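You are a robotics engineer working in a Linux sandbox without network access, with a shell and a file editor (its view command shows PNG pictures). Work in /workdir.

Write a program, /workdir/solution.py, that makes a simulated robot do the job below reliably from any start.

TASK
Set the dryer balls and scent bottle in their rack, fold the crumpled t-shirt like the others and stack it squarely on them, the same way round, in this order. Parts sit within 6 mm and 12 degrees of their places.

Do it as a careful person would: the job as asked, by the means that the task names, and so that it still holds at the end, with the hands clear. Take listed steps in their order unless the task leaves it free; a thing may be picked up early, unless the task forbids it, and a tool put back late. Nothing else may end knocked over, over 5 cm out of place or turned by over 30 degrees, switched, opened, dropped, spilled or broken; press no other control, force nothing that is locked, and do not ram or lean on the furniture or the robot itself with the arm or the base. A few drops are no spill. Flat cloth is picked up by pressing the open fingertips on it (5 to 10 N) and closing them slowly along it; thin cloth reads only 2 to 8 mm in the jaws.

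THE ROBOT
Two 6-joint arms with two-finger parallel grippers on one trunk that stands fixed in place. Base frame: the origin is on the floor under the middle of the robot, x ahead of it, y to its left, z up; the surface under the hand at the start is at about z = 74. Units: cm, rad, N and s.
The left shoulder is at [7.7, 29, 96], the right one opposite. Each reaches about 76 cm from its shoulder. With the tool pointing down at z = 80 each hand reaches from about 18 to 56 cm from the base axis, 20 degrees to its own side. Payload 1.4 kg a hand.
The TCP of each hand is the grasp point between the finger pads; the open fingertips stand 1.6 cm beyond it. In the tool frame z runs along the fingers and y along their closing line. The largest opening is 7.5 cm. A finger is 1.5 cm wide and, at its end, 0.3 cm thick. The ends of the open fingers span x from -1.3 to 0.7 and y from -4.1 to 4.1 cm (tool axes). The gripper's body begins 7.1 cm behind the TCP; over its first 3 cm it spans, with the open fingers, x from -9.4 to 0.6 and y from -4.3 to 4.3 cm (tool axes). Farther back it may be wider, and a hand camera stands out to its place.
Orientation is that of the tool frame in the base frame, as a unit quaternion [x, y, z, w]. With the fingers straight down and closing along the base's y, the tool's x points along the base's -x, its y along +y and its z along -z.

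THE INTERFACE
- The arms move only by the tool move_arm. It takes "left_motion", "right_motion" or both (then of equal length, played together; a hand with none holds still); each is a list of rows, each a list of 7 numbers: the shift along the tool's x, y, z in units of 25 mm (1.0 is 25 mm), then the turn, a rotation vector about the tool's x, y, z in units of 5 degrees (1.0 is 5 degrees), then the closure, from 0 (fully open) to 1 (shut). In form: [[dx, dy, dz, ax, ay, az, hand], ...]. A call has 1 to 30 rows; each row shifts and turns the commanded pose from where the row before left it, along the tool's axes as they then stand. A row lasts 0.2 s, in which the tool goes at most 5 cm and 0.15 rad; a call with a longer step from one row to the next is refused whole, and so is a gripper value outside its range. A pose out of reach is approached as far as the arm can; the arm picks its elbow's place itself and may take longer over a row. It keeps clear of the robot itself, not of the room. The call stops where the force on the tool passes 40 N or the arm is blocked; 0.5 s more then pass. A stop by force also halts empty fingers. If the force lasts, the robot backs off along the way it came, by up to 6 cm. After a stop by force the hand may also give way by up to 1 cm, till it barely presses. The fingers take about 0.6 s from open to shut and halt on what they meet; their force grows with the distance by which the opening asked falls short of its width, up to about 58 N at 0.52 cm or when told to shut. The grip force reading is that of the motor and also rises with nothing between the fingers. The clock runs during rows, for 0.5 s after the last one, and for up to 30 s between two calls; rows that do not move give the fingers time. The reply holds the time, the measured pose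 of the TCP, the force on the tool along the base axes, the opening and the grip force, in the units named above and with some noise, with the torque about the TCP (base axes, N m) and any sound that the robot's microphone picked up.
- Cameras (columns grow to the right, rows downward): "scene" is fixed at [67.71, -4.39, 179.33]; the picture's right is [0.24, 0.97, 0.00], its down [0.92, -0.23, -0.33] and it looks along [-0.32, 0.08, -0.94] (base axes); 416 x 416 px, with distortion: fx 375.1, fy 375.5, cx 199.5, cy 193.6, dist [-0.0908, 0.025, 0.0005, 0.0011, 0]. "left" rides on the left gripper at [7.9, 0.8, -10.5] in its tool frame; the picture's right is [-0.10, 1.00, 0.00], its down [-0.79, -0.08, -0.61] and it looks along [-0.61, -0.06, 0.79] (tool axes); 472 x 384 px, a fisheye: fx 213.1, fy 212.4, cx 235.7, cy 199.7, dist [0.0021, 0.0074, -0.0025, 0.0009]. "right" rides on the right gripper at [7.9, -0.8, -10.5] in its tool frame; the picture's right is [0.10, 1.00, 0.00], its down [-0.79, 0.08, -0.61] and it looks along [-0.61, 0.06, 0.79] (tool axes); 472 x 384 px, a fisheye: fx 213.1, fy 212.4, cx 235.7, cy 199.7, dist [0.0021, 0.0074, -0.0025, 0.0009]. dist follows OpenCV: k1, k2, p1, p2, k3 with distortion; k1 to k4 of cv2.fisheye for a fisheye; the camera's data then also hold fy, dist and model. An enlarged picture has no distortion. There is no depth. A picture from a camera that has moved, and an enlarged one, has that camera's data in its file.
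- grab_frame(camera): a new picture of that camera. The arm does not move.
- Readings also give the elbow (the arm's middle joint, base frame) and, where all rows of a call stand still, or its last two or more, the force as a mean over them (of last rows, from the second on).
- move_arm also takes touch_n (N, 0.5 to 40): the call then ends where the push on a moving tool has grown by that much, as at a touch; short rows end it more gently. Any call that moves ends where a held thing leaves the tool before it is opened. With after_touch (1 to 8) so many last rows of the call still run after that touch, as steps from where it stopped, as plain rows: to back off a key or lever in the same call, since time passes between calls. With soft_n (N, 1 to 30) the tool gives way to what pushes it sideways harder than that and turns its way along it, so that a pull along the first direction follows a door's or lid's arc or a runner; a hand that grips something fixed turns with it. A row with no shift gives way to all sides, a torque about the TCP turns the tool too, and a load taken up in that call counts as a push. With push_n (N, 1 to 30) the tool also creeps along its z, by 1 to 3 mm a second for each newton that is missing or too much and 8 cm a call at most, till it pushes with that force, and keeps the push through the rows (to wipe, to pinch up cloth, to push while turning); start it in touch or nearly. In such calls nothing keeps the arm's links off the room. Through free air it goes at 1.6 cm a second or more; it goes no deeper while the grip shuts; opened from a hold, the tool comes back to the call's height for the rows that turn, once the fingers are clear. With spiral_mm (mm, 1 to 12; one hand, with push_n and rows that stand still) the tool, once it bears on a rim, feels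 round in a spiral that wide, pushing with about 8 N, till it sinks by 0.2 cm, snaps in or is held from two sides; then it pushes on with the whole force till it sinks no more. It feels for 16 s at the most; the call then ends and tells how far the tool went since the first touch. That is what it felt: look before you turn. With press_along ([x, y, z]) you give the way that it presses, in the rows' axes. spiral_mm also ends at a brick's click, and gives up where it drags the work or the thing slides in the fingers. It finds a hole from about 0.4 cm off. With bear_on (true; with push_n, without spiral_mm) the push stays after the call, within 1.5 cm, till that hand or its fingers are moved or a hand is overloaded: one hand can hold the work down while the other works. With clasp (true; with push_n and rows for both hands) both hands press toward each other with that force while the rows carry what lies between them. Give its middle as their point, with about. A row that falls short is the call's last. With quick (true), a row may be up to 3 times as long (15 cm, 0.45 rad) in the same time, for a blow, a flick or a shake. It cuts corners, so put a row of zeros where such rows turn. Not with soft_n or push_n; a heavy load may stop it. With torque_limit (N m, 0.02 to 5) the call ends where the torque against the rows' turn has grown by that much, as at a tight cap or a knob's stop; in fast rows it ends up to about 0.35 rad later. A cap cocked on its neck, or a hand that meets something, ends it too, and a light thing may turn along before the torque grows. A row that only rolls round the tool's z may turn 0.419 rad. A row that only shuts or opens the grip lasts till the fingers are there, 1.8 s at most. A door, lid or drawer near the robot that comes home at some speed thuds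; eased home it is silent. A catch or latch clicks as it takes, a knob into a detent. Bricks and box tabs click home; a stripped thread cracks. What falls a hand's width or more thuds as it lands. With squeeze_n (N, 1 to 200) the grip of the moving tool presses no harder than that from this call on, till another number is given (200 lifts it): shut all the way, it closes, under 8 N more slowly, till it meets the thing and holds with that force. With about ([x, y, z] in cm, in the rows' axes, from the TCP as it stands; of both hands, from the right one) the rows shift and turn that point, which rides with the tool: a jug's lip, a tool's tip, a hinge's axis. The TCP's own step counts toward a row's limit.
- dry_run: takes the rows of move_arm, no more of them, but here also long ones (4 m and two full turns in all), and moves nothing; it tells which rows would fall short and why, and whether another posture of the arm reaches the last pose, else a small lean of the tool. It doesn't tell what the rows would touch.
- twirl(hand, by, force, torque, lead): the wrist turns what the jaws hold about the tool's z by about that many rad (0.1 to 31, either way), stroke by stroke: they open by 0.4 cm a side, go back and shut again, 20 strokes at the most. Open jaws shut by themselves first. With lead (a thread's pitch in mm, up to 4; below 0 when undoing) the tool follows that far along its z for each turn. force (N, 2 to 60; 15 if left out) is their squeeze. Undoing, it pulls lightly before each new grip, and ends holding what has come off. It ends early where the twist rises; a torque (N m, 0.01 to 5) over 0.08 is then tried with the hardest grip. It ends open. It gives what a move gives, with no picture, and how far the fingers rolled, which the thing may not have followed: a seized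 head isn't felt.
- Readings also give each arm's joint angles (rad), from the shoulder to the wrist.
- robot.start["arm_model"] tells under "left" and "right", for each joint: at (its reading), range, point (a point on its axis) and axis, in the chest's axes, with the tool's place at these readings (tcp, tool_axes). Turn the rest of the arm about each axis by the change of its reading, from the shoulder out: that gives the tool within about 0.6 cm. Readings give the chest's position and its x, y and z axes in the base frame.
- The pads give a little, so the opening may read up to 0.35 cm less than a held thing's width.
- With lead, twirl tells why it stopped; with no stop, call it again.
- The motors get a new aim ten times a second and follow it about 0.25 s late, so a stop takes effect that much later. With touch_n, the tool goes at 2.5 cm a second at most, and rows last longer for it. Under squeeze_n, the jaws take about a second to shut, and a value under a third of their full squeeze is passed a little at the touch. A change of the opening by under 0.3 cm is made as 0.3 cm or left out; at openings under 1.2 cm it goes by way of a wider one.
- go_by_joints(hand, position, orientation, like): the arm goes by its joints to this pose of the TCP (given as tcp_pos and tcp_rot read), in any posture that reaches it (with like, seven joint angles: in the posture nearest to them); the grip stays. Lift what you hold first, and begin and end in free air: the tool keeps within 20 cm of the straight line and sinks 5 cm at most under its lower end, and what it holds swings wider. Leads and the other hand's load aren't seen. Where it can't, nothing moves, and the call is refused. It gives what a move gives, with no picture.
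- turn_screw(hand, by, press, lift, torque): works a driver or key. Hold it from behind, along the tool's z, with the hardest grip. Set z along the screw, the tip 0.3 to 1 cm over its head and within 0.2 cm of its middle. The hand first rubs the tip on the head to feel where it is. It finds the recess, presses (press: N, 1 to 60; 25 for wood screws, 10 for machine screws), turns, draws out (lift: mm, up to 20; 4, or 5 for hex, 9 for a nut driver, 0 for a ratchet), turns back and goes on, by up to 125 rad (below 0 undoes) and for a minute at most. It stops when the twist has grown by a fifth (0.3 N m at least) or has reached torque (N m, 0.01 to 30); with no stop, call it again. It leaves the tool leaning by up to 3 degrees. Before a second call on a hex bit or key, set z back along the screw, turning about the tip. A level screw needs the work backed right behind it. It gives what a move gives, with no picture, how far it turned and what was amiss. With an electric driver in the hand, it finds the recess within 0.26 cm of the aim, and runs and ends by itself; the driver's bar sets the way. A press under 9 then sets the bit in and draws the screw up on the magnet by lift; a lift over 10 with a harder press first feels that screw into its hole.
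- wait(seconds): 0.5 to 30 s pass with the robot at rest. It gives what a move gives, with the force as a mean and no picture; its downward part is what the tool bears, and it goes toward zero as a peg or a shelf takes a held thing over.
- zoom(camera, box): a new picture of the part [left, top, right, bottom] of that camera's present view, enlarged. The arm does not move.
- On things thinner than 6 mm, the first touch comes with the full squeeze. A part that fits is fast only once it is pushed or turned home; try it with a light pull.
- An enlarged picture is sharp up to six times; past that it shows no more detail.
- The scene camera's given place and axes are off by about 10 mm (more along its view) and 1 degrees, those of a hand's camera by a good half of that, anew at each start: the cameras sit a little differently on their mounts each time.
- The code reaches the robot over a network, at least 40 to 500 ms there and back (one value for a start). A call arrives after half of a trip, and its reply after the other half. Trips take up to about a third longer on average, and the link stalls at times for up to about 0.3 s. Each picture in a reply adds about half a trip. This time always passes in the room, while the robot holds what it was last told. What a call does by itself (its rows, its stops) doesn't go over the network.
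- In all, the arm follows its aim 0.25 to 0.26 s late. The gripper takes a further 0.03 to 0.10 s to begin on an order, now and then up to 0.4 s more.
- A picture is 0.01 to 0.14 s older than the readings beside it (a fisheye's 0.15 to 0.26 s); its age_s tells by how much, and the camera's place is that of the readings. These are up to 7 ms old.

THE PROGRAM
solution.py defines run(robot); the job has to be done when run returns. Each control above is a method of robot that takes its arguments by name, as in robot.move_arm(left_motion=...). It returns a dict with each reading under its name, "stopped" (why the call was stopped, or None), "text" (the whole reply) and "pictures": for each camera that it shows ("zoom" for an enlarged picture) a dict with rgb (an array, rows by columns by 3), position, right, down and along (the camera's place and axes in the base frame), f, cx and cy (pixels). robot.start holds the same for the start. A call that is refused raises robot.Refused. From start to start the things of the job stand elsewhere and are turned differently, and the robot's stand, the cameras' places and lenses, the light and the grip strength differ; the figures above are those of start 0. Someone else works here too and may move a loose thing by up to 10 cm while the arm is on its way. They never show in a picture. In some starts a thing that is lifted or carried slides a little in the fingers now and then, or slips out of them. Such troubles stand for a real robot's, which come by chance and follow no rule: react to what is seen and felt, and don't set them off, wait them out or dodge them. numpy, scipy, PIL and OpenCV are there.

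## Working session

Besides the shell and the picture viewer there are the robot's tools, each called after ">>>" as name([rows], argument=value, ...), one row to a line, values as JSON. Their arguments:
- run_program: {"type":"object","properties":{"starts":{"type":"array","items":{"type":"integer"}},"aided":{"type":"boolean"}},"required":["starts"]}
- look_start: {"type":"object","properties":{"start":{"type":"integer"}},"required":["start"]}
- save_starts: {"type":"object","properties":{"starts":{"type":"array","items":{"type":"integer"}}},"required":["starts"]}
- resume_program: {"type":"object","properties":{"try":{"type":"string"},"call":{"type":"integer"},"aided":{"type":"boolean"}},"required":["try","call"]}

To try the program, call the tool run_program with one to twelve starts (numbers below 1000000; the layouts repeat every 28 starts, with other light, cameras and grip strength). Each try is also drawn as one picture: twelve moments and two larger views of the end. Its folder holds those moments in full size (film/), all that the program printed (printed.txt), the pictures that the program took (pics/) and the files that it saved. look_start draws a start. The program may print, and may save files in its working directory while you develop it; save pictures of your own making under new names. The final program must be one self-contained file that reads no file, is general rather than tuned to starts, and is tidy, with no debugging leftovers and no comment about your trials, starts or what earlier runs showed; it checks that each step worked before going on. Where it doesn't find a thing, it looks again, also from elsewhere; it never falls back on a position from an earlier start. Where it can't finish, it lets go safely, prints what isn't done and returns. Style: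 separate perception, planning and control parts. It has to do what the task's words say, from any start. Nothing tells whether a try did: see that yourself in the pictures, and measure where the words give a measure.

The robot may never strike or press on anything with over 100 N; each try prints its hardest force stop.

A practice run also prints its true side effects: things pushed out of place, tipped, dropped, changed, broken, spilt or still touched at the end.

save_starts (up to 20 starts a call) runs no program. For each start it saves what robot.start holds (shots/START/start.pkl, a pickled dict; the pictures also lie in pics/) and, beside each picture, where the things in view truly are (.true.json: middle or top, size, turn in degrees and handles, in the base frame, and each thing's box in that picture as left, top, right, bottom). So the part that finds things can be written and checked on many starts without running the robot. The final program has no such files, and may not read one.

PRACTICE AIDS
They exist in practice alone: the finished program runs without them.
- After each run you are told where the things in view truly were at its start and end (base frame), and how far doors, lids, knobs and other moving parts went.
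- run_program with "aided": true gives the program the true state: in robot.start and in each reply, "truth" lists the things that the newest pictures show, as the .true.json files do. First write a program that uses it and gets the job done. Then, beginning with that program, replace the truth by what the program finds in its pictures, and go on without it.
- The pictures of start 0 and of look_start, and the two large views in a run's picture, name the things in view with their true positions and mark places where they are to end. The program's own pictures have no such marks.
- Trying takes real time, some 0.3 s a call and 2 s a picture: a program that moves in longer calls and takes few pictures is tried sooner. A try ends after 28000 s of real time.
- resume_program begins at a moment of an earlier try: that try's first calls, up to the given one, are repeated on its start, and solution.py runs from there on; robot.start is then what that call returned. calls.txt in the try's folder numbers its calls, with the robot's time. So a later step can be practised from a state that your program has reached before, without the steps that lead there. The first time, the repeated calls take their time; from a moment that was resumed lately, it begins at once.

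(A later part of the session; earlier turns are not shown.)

```bash
cd /workdir; cat src/g_job.py
```

```text
# ----------------------------------------------------------------------------------------------
# The job
# ----------------------------------------------------------------------------------------------

HOVER = 7.0
BALL_FORCE, BOTTLE_FORCE = 20.0, 50.0


class Workplace:
    """The robot, and what is known about the things on its table."""

    def __init__(self, robot):
        self.arms = Arms(robot)
        self.eyes = Eyes(robot, self.arms)
        self.table = self.rack = self.bottle = self.pile = None
        self.balls, self.filled, self.bottle_seated = [], np.zeros(len(SEATS), bool), False
        self.bottle_axis, self.bottle_handled = UP, False
        self.cloth, self.false_bottles, self.false_balls = np.zeros((0, 2)), [], []

    def window(self):
        """Middle and half size of the table's top."""
        near, far, right, left = self.table
        return np.array([near + far, right + left]) / 2, np.array([far - near, left - right]) / 2 + 2

    def views(self):
        """Views of the table: first from the scene camera, then from the hands, from one place after the other."""
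        self.arms.park()
        yield self.eyes.scene()
        middle = min(self.window()[0][0], 50.0)
        for y in (25.0, 0.0, -25.0, -50.0):
            yield self.eyes.zoom(np.array([middle, y]), 32.0)
        for hand, sides in (("right", (-50.0, -15.0, -70.0)), ("left", (10.0, 40.0))):
            for y in sides:
                self.arms.travel({hand: lookout(hand, (middle, max(y, self.table.left - 108.0), TABLE_Z), 25.0)})
                yield self.eyes.hand(hand)
            self.arms.park()

    def find_table_and_rack(self):
        """Finds both, and tunes the scene camera to the left arm by a close look at the rack."""
        self.arms.park()
        self.table = find_table(self.eyes.scene())
        for view in self.views():
            rack, match = find_rack(view, *self.window(), range(0, 360, 3), 0.3)
            view = self.eyes.zoom(rack.origin, 20.0)
            rack, match = find_rack(view, rack.origin, 8.0, range(0, 360, 2))
            log('rack', rack.origin, rack.heading, match)  #D
            if match < 0.28:
                continue
            middle, turn, _ = fit_edges(view, rack_edges(view, rack, filled_seats(view, rack)), at(rack.origin, RACK_Z),
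                                        (0.8, 0.8, 2.0, 0.01, 0.01, 0.03), 0.3)
            rack = Frame(rack.origin, rack.heading + angle_of(turn[:, 0]))
            self.arms.park(["right"])
            self.arms.travel({"left": lookout("left", at(rack.origin, RACK_Z))})
            view = self.eyes.hand("left")
            close, _ = find_rack(view, rack.origin, 6.0, rack.heading + np.arange(-8, 9, 2))
            guesses = [Frame(origin, rack.heading) for origin in (close.origin, rack.origin)]
            seen, turn, match = max((fit_rack(view, guess, filled_seats(view, guess), (0.0, 0.0)) for guess in guesses), key=last)
            way = (seen - view.tool.pos) @ turn
            log('rack close', view.tool.pos + way, '%.2f' % match, 'scene', middle, tr('rack', view.tool.pos + way))  #D
            if match > 0.5:
                self.rack = Frame(view.tool.pos + way, rack.heading)
                self.eyes.offset += at(self.rack.origin, RACK_Z) - middle
                self.arms.park()
                self.table = find_table(self.eyes.scene())
                return
        raise Trouble("the rack was not found")

    def look_at_rack(self):
        """Finds the rack anew, with the arms out of the way. Gives the view."""
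        self.arms.park()
        view = self.eyes.zoom(self.rack.origin, 27.0)
        self.rack, _ = find_rack(view, self.rack.origin, 13.0, self.rack.heading + np.arange(-60, 61, 1.5))
        self.filled = filled_seats(view, self.rack)
        return view

    def look_at_socket(self):
        """How much it looks like the bottle standing at its socket and like it lying near, and its cap's offset or None."""
        scene = self.look_at_rack()
        socket = at(self.rack.world(SOCKET), RACK_Z - SOCKET_DEPTH)
        close = self.eyes.zoom(socket, 11.0)
        standing, lying = (max(map(first, sightings), default=0.0) for sightings in
                           (upright_bottles(close, socket, 2.5, floor=socket[2]), fallen_bottles(close, socket, 9.0, RACK_Z)))
        log('   cap offset', cap_offset(scene, self.rack, self.filled), '%.2f %.2f' % (standing, lying), tb())  #D
        return standing, lying, cap_offset(scene, self.rack, self.filled)

    def look_for_balls(self):
        self.balls = []
        for view in self.views():
            if not self.balls:
                plan = Plan(view, *self.window(), TABLE_Z + 2, 0.5)
                self.cloth = plan.xy[::3, ::3][cloth_mask(plan)[::3, ::3]] if not view.fisheye else self.cloth
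            known = [*at(np.reshape(self.balls, (-1, 2)), BALL_Z), *at(self.rack.world(SEATS[self.filled]), SEATED_BALL_Z)]
            self.balls += [ball for ball in find_balls(view, self.table, *self.window())
                           if all(view.miss(at(ball, BALL_Z), other) > (4.5 if view.fisheye else 3.3) for other in known)
                           and sum(length(ball - other) < 2.0 for other in self.false_balls) < 3]
            if len(self.balls) + self.filled.sum() >= len(SEATS):
                return

    def look_for_bottle(self):
        def free(xy):
            clear = on_table(self.table, xy, -1.0) & (xy[..., 1] < self.table.left - 2) & (self.rack.distance(xy, RACK_SIZE) > 0.5)
            for ball in self.balls:
                clear &= length(xy - ball) > 3.0
            return clear

        self.bottle = None
        for view in self.views():
            found = []
            for foot, _ in find_bottle(view, *self.window(), free):
                found += upright_bottles(view if view.fisheye else self.eyes.zoom(foot, 8.0), foot, 3.0, free)
            for foot, axis, _ in find_fallen_bottle(view, *self.window()) * self.bottle_handled:
                middle = foot + BOTTLE_HEIGHT / 2 * axis
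                if on_table(self.table, middle[:2], -1.0):
                    floor = RACK_Z if self.rack.distance(middle, RACK_SIZE) < 0 else TABLE_Z
                    found += fallen_bottles(view if view.fisheye else self.eyes.zoom(middle, 9.0), middle, 7.0, floor)
            found = [(score - 0.2 * sum(length(foot - other) < 2.0 for other in self.false_bottles), foot, up) for score, foot, up in found]
            log('bottle candidates', [(round(m, 2), p[:2].round().tolist(), u[2]) for m, p, u in sorted(found, key=first)[::-1][:3]])  #D
            if found and max(found, key=first)[0] > 0.72:
                _, self.bottle, self.bottle_axis = max(found, key=first)
                return

    def look_at_pile(self, distance=20.0):
        """Finds the pile from above, in the readings of the right arm. Gives whether it is there."""
        self.arms.park(["left"])
        self.arms.travel({"right": lookout("right", at(self.pile.origin, PILE_Z), distance)})
        view = self.eyes.hand("right")
        pile, likeness = find_duck(view, self.pile.origin, 14.0, PILE_Z)
        if likeness < 0.6:
            return False
        for _ in range(2):
            middle, turn, match = fit_pile(view, pile, (0.0, 0.0), (1.5, 1.5, 1.0, 0.07, 0.07, 0.1))
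            pile = Frame(middle, pile.heading + angle_of(turn[:, 0]))
        self.pile = Frame(view.tool.pos + (middle - view.tool.pos) @ turn, pile.heading)
        log('pile', self.pile.origin, '%.1f match %.2f %.2f' % (self.pile.heading, likeness, match), tp(self.pile))  #D
        return match > 0.7

    def overlook_pile(self):
        """The right hand's view of the pile from high above."""
        self.arms.travel({"right": overlook("right", at(self.pile.origin, PILE_Z))})
        return self.eyes.hand("right")

    def find_pile(self):
        for view in self.views():
            middle, half = self.window()
            self.pile, likeness = find_duck(view, middle - (0.0, 15.0), half + (0.0, 15.0), PILE_Z)
            if likeness > 0.7 and self.look_at_pile():
                return
        raise Trouble("the pile of folded shirts was not found")

    def look_at_shirt(self):
        """The shirt's silhouette, with the arms out of the way."""
        best = None
        for view in self.views():
            shirt = find_shirt(view, *self.window(), self.pile)
            if shirt and not view.fisheye:
                reach = length(shirt.rim - shirt.centre).max() + 3.0
                shirt = find_shirt(self.eyes.zoom(shirt.centre, reach), shirt.centre, reach + 3.0, self.pile)
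            if shirt and shirt.whole:
                return shirt
            best = max(best, shirt, key=lambda found: found.area if found else 0.0)
        if best is None:
            raise Trouble("the shirt was not found")
        return best

    def obstacles(self, but=None):
        """All that stands on the table, but for the thing at one place."""
        top = np.moveaxis(np.mgrid[-5.6:5.7:1.6, -11.2:11.3:1.6], 0, -1)
        things = [posts(self.balls, BALL_Z + BALL_RADIUS, BALL_RADIUS),
                  posts(self.rack.world(SEATS[self.filled]), SEATED_BALL_Z + BALL_RADIUS, BALL_RADIUS)]
        if self.bottle is not None:
            height = self.bottle[2] + max(BOTTLE_HEIGHT * self.bottle_axis[2], BOTTLE_RADIUS) + 0.5
            line = self.bottle[:2] + np.outer((0.0, 3.0, 6.0), self.bottle_axis[:2])
            things += [posts(line, height, BOTTLE_RADIUS + 0.6)] * (but is not self.bottle)
        things = np.vstack(things)
        if but is not None:
            things = things[length(things[:, :2] - but[:2]) > 1.0]
        if self.pile is not None:
            things = np.vstack([things, posts(self.pile.world(spaced(FOLDED_OUTLINE, 1.6)[0] * 0.9), PILE_Z, 1.0)])
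        return np.vstack([things, posts(self.rack.world(top), RACK_Z - 0.8, 1.0), self.heap()])

    def heap(self):
        """The crumpled shirt as obstacles."""
        return posts(self.cloth, TABLE_Z + 3.5, 0.6)


class Racking:
    """Sets the balls and the bottle in the rack."""

    def __init__(self, place):
        self.place, self.arms, self.eyes = place, place.arms, place.eyes
        self.tilts, self.residuals, self.failed, self.drawn = {}, [], [], 0
        self.held_foot, self.held_up, self.bottle_on_rack = None, None, False

    def run(self):
        """Gives what is left undone."""
        place, failures = self.place, {"ball": 0, "bottle": 0}
        for _ in range(14):
            place.look_at_rack()
            place.look_for_balls()
            if not self.bottle_on_rack and failures["bottle"] < 5:
                place.look_for_bottle()
            log('survey', np.array(place.table), 'balls', len(place.balls), place.filled * 1, place.bottle)  #D
            steps = [("ball", seat, SEATS[seat]) for seat in np.flatnonzero(~place.filled)] * (failures["ball"] < 9)
            steps += [("bottle", None, SOCKET)] * (place.bottle is not None and not place.bottle_seated and failures["bottle"] < 5)
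            steps = [step for step in steps if place.balls or step[0] == "bottle"]
            if not steps:
                break
            steps.sort(key=lambda step: (failures[step[0]] // 2, step[0] == "ball", -stretch("left", place.rack.world(step[2]))))
            for kind, seat, _ in steps:
                try:
                    if kind == "bottle" and place.bottle_axis[2] < 0.5:
                        self.stand_bottle_up()
                        break
                    if kind == "bottle":
                        self.seat_bottle()
                    elif place.balls and not self.seat_ball(seat):
                        break
                except Trouble as trouble:
                    print(f"Racking a {kind}: {trouble}.")
                    failures[kind] += 1
                    self.put_down_all()
                    break
        if self.residuals:
            self.eyes.offset[:2] += np.median(self.residuals, axis=0)
        self.residuals, place.cloth = [], np.zeros((0, 2))
        empty = int((~place.filled).sum())
        place.balls = [ball for ball in place.balls if on_table(place.table, ball)][:empty]
        return [f"{empty} of the balls not in the rack"] * (empty > 0) + ["the bottle not in the rack"] * (not place.bottle_seated)

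    def mend(self):
        """Looks whether all is still in the rack, and puts back what is not. Gives what is left undone."""
        place = self.place
        for _ in range(2):
            standing, _, offset = place.look_at_socket()
            seated = place.bottle_seated and standing > 0.7 and (offset is None or length(offset) < 1.2)
            if seated and place.filled.all():
                return []
        place.bottle_seated = self.bottle_on_rack = seated
        return self.run()

    def put_down_all(self):
        """Sets down whatever a hand still holds, on a free spot or else where it is."""
        arms = self.arms
        for hand in SIDE:
            try:
                if arms.closure[hand] == 1 and arms.opening(hand) > 1.0:
                    self.set_aside(hand)
                elif arms.closure[hand] > 0:
                    arms.shift({hand: (0, 0, max(0.0, SAFE_Z - arms.aim[hand].pos[2]))})
                    arms.set_opening([hand], FULL_OPENING)
            except Trouble as trouble:
                print(f"Putting a thing down: {trouble}.")
                arms.let_go_gently()
                arms.closure[hand] = 0.0

    def set_aside(self, hand):
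        """Sets the held ball or bottle down where both hands reach it. Gives that spot."""
        obstacles, options = self.place.obstacles(), []
        for spot in relay_spots(self.place.table, obstacles)[::3]:
            if self.arms.opening(hand) > 3.5:
                grip = best_grip(hand, at(spot, BALL_Z + 0.3), BALL_HOLD, 6.4, obstacles)
            else:
                grip = best_grip(hand, at(spot, TABLE_Z + BOTTLE_WAIST), BOTTLE_HOLD, 4.0, obstacles, [self.tilts[hand]])
            options += [(grip.score - 0.01 * len(options), grip.pose, spot)] if grip else []
        if not options:
            raise Trouble("there is no free spot on the table")
        _, pose, spot = max(options, key=first)
        self.set_down(hand, pose)
        return spot

    def set_down(self, hand, pose):
        self.arms.travel({hand: raised(pose, 3.0)})
        self.arms.settle({hand: pose.pos + (0, 0, 3.0)}, 0.6, 1)
        self.arms.shift({hand: (0, 0, -3.4 if self.arms.opening(hand) > 3.5 else -4.6)}, 1.0)
        self.let_go(hand)

    def let_go(self, hand):
        self.arms.set_opening([hand], self.arms.opening(hand) + 0.7)
        self.arms.set_opening([hand], min(self.arms.opening(hand) + 1.2, 6.4))
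        self.arms.shift({hand: (0, 0, HOVER)})
        self.arms.closure[hand] = 0.0

    def check_hold(self, hand, width):
        if abs(self.arms.opening(hand) - width) > 0.6:
            raise Trouble(f"nothing is held: the {hand} hand reads {self.arms.opening(hand)} cm")
< truncated lines 286-349 >
...ef draw_out(self, hand, index, grip):
        """Slides a ball away from the shirt. Were it lifted there, cloth caught with it would come along."""
        place, self.drawn = self.place, self.drawn + 1
        way = way_out(hand, grip.pose, place.table, place.obstacles(place.balls[index]))
        self.take_ball(hand, index, grip, SHALLOW_BALL_HOLD, 6.8)
        log('   draw out', way, self.arms.opening(hand))  #D
        self.arms.shift({hand: way}, 1.5)
        self.arms.shift({hand: -0.6 * UP}, 1.0)
        self.let_go(hand)

    def seat_ball(self, seat):
        """Gives whether a ball went into the seat; if not, one was moved to make it easier."""
        place, arms = self.place, self.arms
        hand, index, grip = self.choose_ball()
        log('   heap room %.1f' % clearance(grip.pose, FULL_OPENING, place.heap()))  #D
        if self.drawn < 3 and clearance(grip.pose, FULL_OPENING, place.heap()) < 0.9:
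            self.draw_out(hand, index, grip)
            return False
        if hand == "right":
            self.take_ball(hand, index, grip)
            spot = self.set_aside(hand)
            place.balls.append(spot)
            hand, index = "left", -1
            grip = best_grip(hand, at(spot, BALL_Z), BALL_HOLD, FULL_OPENING, place.obstacles(spot))
        put = best_grip(hand, at(place.rack.world(SEATS[seat]), SEATED_BALL_Z + 0.3), BALL_HOLD, 6.4, place.obstacles())
        if put is None or grip is None:
            raise Trouble("the seat is out of reach")
        self.take_ball(hand, index, grip)
        arms.travel({hand: raised(put.pose, 5.5)})
        self.check_hold(hand, 2 * BALL_RADIUS - 0.25)
        view, hole, turn = self.sight_hole(hand, SEATS[seat])
        way = (hole - view.tool.pos - view.tool.rot @ BALL_HOLD) @ turn
        target = view.tool.pos + way + (SEATED_BALL_Z - RACK_Z + 0.3) * UP
        arms.shift({hand: target + (0, 0, 2.5) - arms.pose(hand).pos})
        arms.settle({hand: target}, 0.4, 2, (1, 1, 0))
        arms.shift({hand: target - arms.pose(hand).pos}, 1.5)
        if arms.load(hand) < 3.0:
            arms.settle({hand: target + 0.4 * UP}, 0.6, 1, (0, 0, 1))
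        log('   seat', seat, 'tilt', put.tilt, 'score %.1f' % put.score, 'err', arms.pose(hand).pos - target, 'vs plan', target - put.pose.pos)  #D
        self.check_hold(hand, 2 * BALL_RADIUS - 0.25)
        self.let_go(hand)
        place.filled[seat] = True
        return True

    # The bottle

    def take_bottle(self, hand, grip):
        place, arms = self.place, self.arms
        self.failed.append(grip.pose)
        arms.park([OTHER[hand]])
        arms.travel({hand: raised(grip.pose, HOVER)})
        view = self.eyes.hand(hand)
        guesses = [foot for foot, _ in find_bottle(view, place.bottle, 4.0)[:2]] + [place.bottle]
        foot, up, match = max((fit_bottle(view, guess, 0.7) for guess in guesses), key=last)
        log('bottle', hand, place.bottle, 'tilt', grip.tilt, 'score %.1f' % grip.score, 'seen', foot - place.bottle, '%.2f' % match, tr('bottle', foot))  #D
        if match < 0.65:
            place.false_bottles.append(place.bottle)
            self.bottle_on_rack = False
            raise Trouble("the bottle is not where it was")
        self.tilts[hand] = grip.tilt
        self.grasp_bottle(hand, foot, up)
        self.failed.pop()

    def stand_bottle_up(self):
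        """Takes the fallen bottle across its body, turns the hand by a right angle and sets the bottle on its foot."""
        place, arms = self.place, self.arms
        foot, axis, obstacles = place.bottle, place.bottle_axis, place.obstacles(place.bottle)
        plans = [(righting_grips(hand, foot + FALLEN_WAIST * axis, axis, spot, obstacles, self.failed), hand)
                 for spot in relay_spots(place.table, obstacles)[::6] for hand in SIDE]
        plans = [(*plan, hand) for plan, hand in plans if plan]
        if not plans:
            raise Trouble("the fallen bottle is out of reach")
        _, take, put, hand = max(plans, key=first)
        self.failed.append(take.pose)
        arms.park([OTHER[hand]])
        arms.travel({hand: raised(take.pose, HOVER)})
        view = self.eyes.hand(hand)
        guesses = find_fallen_bottle(view, foot + BOTTLE_HEIGHT / 2 * axis, 7.0, foot[2] - BOTTLE_RADIUS)[:2] + [(foot, axis, None)]
        foot, axis, match = max((fit_bottle(view, guess, 0.6, way, 0.12) for guess, way, _ in guesses), key=last)
        log('fallen', hand, place.bottle, place.bottle_axis, 'tilt', take.tilt, 'score %.1f' % take.score, 'seen', foot - place.bottle, axis, '%.2f' % match, tr('bottle', foot + 3.2 * axis))  #D
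        if match < 0.55 or axis @ place.bottle_axis < 0.9:
            place.false_bottles.append(place.bottle)
            raise Trouble("the fallen bottle is not where it was")
        self.tilts[hand] = put.tilt
        self.grasp_bottle(hand, foot, axis, FALLEN_WAIST, FALLEN_HOLD, 0.45)
        self.set_down(hand, put.pose)

    def grasp_bottle(self, hand, foot, up, waist=BOTTLE_WAIST, hold=BOTTLE_HOLD, least_match=0.6):
        """Comes down on the bottle in two steps, looking at it after each, and shuts."""
        place, arms = self.place, self.arms
        place.bottle, place.bottle_axis, place.bottle_handled, self.bottle_on_rack = None, UP, True, False
        arms.plan_opening([hand], 6.0 if up[2] > 0.5 else 5.0)
        for height in (4.5, 0.0):
            target = foot + waist * up + height * UP - arms.pose(hand).rot @ hold
            arms.shift({hand: target - arms.pose(hand).pos}, 2.0)
            arms.settle({hand: target}, 0.35, 2)
            foot, up, match = fit_bottle(self.eyes.hand(hand), foot, 0.5, up)
            if match < .8: log('   again', foot + waist * up + height * UP - arms.pose(hand).rot @ hold - arms.pose(hand).pos, '%.2f' % match)  #D
            if match < least_match:
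                raise Trouble("the bottle has gone")
        tool = arms.pose(hand)
        arms.shut([hand], BOTTLE_FORCE)
        self.check_hold(hand, 2 * BOTTLE_RADIUS - 0.1)
        self.held_foot, self.held_up = (foot - tool.pos) @ tool.rot * (1, 0, 1), up @ tool.rot * (1, 0, 1)
        self.held_up /= length(self.held_up)

    def way_to_socket(self, in_air=False):
        """The true way from the held bottle's foot to the socket's mouth, and the bottle's axis; it may have slid."""
        self.check_hold("left", 2 * BOTTLE_RADIUS - 0.1)
        view, hole, turn = self.sight_hole("left", SOCKET)
        tool = view.tool
        foot, up = tool.pos + tool.rot @ self.held_foot, tool.rot @ self.held_up
        fits = [fit_bottle(view, foot, spread, up, sway) for spread, sway in ((0.3, 0.04), (0.6, 0.15))]
        slid = last(fits[1]) > last(fits[0]) + 0.1
        if last(fits[int(slid)]) > 0.6:
            foot, up, _ = fits[int(slid)]
        log('   way', (hole - foot) @ turn, 'slid', (foot - view.tool.pos) @ view.tool.rot - self.held_foot, 'up', up @ turn, '%.2f %.2f' % (fits[0][2], fits[1][2]), tb())  #D
        if in_air and slid:
            self.held_foot, self.held_up = (foot - tool.pos) @ tool.rot, up @ tool.rot
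        return (hole - foot) @ turn, up @ turn

    def camera_side(self):
        return -at(unit(yaw_and_lean(self.arms.aim["left"].rot)[0]), 0.0)

    def slanted(self, up, slant, most=22.0):
        """The hand's pose that turns the held bottle about its foot, till it leans to the camera by the angle slant."""
        aim, back = self.arms.aim["left"], self.camera_side()
        turn = turn_about(np.cross(UP, back) * math.radians(np.clip(slant - math.degrees(math.asin(up @ back)), -most, most)))
        foot = aim.pos + aim.rot @ self.held_foot
        return Pose(foot + turn @ (aim.pos - foot), turn @ aim.rot)

    def right_bottle(self, up, slant):
        """Sets the bottle upright in its socket, pressing it down; it leans hardly more than by the slant it came with."""
        arms, back = self.arms, self.camera_side()
        slack = (arms.aim["left"].pos - arms.pose("left").pos) @ back
        pose = shifted(self.slanted(up, 0, slant + 3.0), -0.6 * slack * back - 0.8 * UP * (arms.load("left") < 8.0))
        log('   right', reachable("left", pose, 0.03), 'slack %.1f' % slack)  #D
        arms.move({"left": [pose]}, 1.0)

    def seat_bottle(self):
        """Takes the bottle to its socket, by way of a better spot on the table if the hand would have to lean much."""
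        place, arms = self.place, self.arms
        socket, obstacles = at(place.rack.world(SOCKET), RACK_Z - SOCKET_DEPTH), place.obstacles(place.bottle)
        direct = bottle_grips("left", place.bottle, socket, obstacles, self.failed, BOTTLE_SLANTS)
        alone = best_grip("left", socket + BOTTLE_WAIST * UP, BOTTLE_HOLD, 4.0, obstacles, np.add(TILTS, BOTTLE_SLANTS[0]))
        if alone is None:
            raise Trouble("the bottle's socket is out of reach")
        if direct is None or direct[0] < alone.score - 0.1:
            relays = []
            for spot in at(relay_spots(place.table, obstacles)[::5], TABLE_Z):
                onward = bottle_grips("left", spot, socket, obstacles, self.failed, BOTTLE_SLANTS)
                for hand in SIDE:
                    there = bottle_grips(hand, place.bottle, spot, obstacles, self.failed)
                    if there and onward:
                        relays.append((min(there[0], onward[0]), hand, there, onward, spot))
                if relays and max(relays, key=first)[0] > alone.score - 0.1:
                    break
            if relays and (direct is None or max(relays, key=first)[0] > direct[0] + 0.2):
                _, hand, (_, take, put), direct, spot = max(relays, key=first)
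                self.take_bottle(hand, take)
                self.set_down(hand, put.pose)
                place.bottle = spot
        if direct is None:
            raise Trouble("the bottle is out of reach")
        _, take, put = direct
        slant = put.tilt - take.tilt
        self.take_bottle("left", take)
        arms.travel({"left": raised(put.pose, SOCKET_DEPTH + 4.0)})
        log('   socket tilt', put.tilt, slant, 'score %.1f' % put.score, 'foot', self.held_foot)  #D
        self.insert_bottle(slant)
        for tries in range(4):
            self.let_go("left")
            foot, up = self.inspect_socket(0.7 + 0.2 * tries)
            if place.bottle_seated or not self.bottle_on_rack or tries == 3:
                break
            arms.move({"left": [Pose(arms.aim["left"].pos, put.pose.rot)]})
            self.grasp_bottle("left", foot, up)
            way, up = self.way_to_socket()
            if tries == 1 or length(way[:2]) > 1.2:
                self.insert_bottle(slant)
            else:
                self.right_bottle(up, slant)
        if not place.bottle_seated:
            raise Trouble("the bottle does not stand in its socket")

    def inspect_socket(self, leeway):
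        """Tells from above whether the bottle stands right in its socket, wrong, or not there. Gives its foot and axis."""
        place = self.place
        view, hole, turn = self.sight_hole("left", SOCKET)
        fits = [fit_bottle(view, hole - depth * turn[:, 2], spread, turn[:, 2], sway)
                for depth, spread, sway in ((SOCKET_DEPTH, 0.15, 0.05), (0.8, 0.4, 0.2))]
        foot, up, match = fits[int(last(fits[1]) > last(fits[0]) + 0.12)]
        top = (foot + BOTTLE_HEIGHT * up - hole) @ turn
        log('   socket: top', top, up @ turn, '%.2f %.2f' % (fits[0][2], fits[1][2]), tb())  #D
        pose, askew = self.arms.aim["left"], length(top[:2])
        standing, lying, offset = place.look_at_socket()
        from_hand = match > 0.55 and top[2] > 4.5 and (standing > min(lying, 0.72) or match > 0.88)
        from_above = standing > 0.82 and offset is not None
        self.bottle_on_rack = from_hand or from_above
        if match > 0.65 and askew < leeway:
            place.bottle_seated = self.bottle_on_rack and top[2] < BOTTLE_HEIGHT - 0.5 and (offset is None or length(offset) < 0.95)
        else:
            place.bottle_seated = from_above and length(offset) < 0.65 and (match < 0.8 or askew < 1.4)
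        place.bottle = at(place.rack.world(SOCKET), RACK_Z - SOCKET_DEPTH) if self.bottle_on_rack else None
        if place.bottle_seated or not self.bottle_on_rack:
            return foot, up
        self.arms.travel({"left": pose})
        if offset is None or askew > leeway or top[2] > BOTTLE_HEIGHT - 0.5:
            return foot, up
        view, hole, turn = self.sight_hole("left", SOCKET)
        up = at(offset, (CAP_FOOT + BOTTLE_HEIGHT) / 2)
        return fit_bottle(view, hole - SOCKET_DEPTH * turn[:, 2], 0.2, turn @ up / length(up))[:2]

    def lift_bottle(self):
        """Lifts the bottle clear of the rack. The arm first gives up its pull, which would drag the rack along."""
        arms = self.arms
        rise = RACK_Z + BOTTLE_WAIST + 4.0 - arms.aim["left"].pos[2]
        if rise > 2.0:
            arms.shift({"left": at(0.75 * (arms.pose("left").pos - arms.aim["left"].pos), 0.5)}, 1.0)
        arms.shift({"left": max(0.0, rise) * UP})

    def insert_bottle(self, slant):
        """Dips the low edge of the slanted bottle into the socket and draws it down the wall, which centres it."""
        arms, back = self.arms, self.camera_side()
        for short, aside in ((0.8, 0.0), (0.6, 0.0), (1.1, 0.3), (0.5, -0.3)):
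            self.lift_bottle()
            way, up = self.way_to_socket(in_air=True)
            arms.move({"left": [shifted(self.slanted(up, slant), way + 2.6 * UP - 0.8 * back)]}, 1.5)
            mouth = self.way_to_socket(in_air=True)[0] + arms.pose("left").pos
            arms.settle({"left": mouth + 1.1 * UP - short * back + aside * np.cross(UP, back)}, 0.15, 4, (1, 1, 0.6))
            arms.shift({"left": (mouth[2] - 0.6 - arms.pose("left").pos[2]) * UP}, 0.5)
            touch = arms.pose("left").pos[2]
            log('   down', arms.pose("left").pos - mouth, arms.reading['left_ft_force'])  #D
            for _ in range(7):
                moved = arms.pose("left").pos - mouth
                if touch - arms.pose("left").pos[2] > 0.85 or moved[2] < -1.5 or moved @ back > 0.7:
                    break
                arms.shift({"left": 0.7 * back + np.interp(arms.load("left"), (3.0, 5.0, 8.0), (-0.45, -0.2, 0.25)) * UP}, 0.35)
            log('   swept', _, arms.pose("left").pos - mouth, arms.reading['left_ft_force'])  #D
            way, up = self.way_to_socket()
            drop, depth = touch - arms.pose("left").pos[2], mouth[2] - arms.pose("left").pos[2]
            seen_inside = way @ back > 0.1 and way[2] > 0.3 and np.average((way[2], depth, drop + 0.3), weights=(1, 1, 2)) > 0.65
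            if seen_inside or (drop > 0.75 and depth > 0.75 and way @ back > -0.5 and length(way[:2]) < 1.9):
                self.right_bottle(up, slant)
                return
        self.lift_bottle()
        raise Trouble("the bottle does not go into its socket")
```

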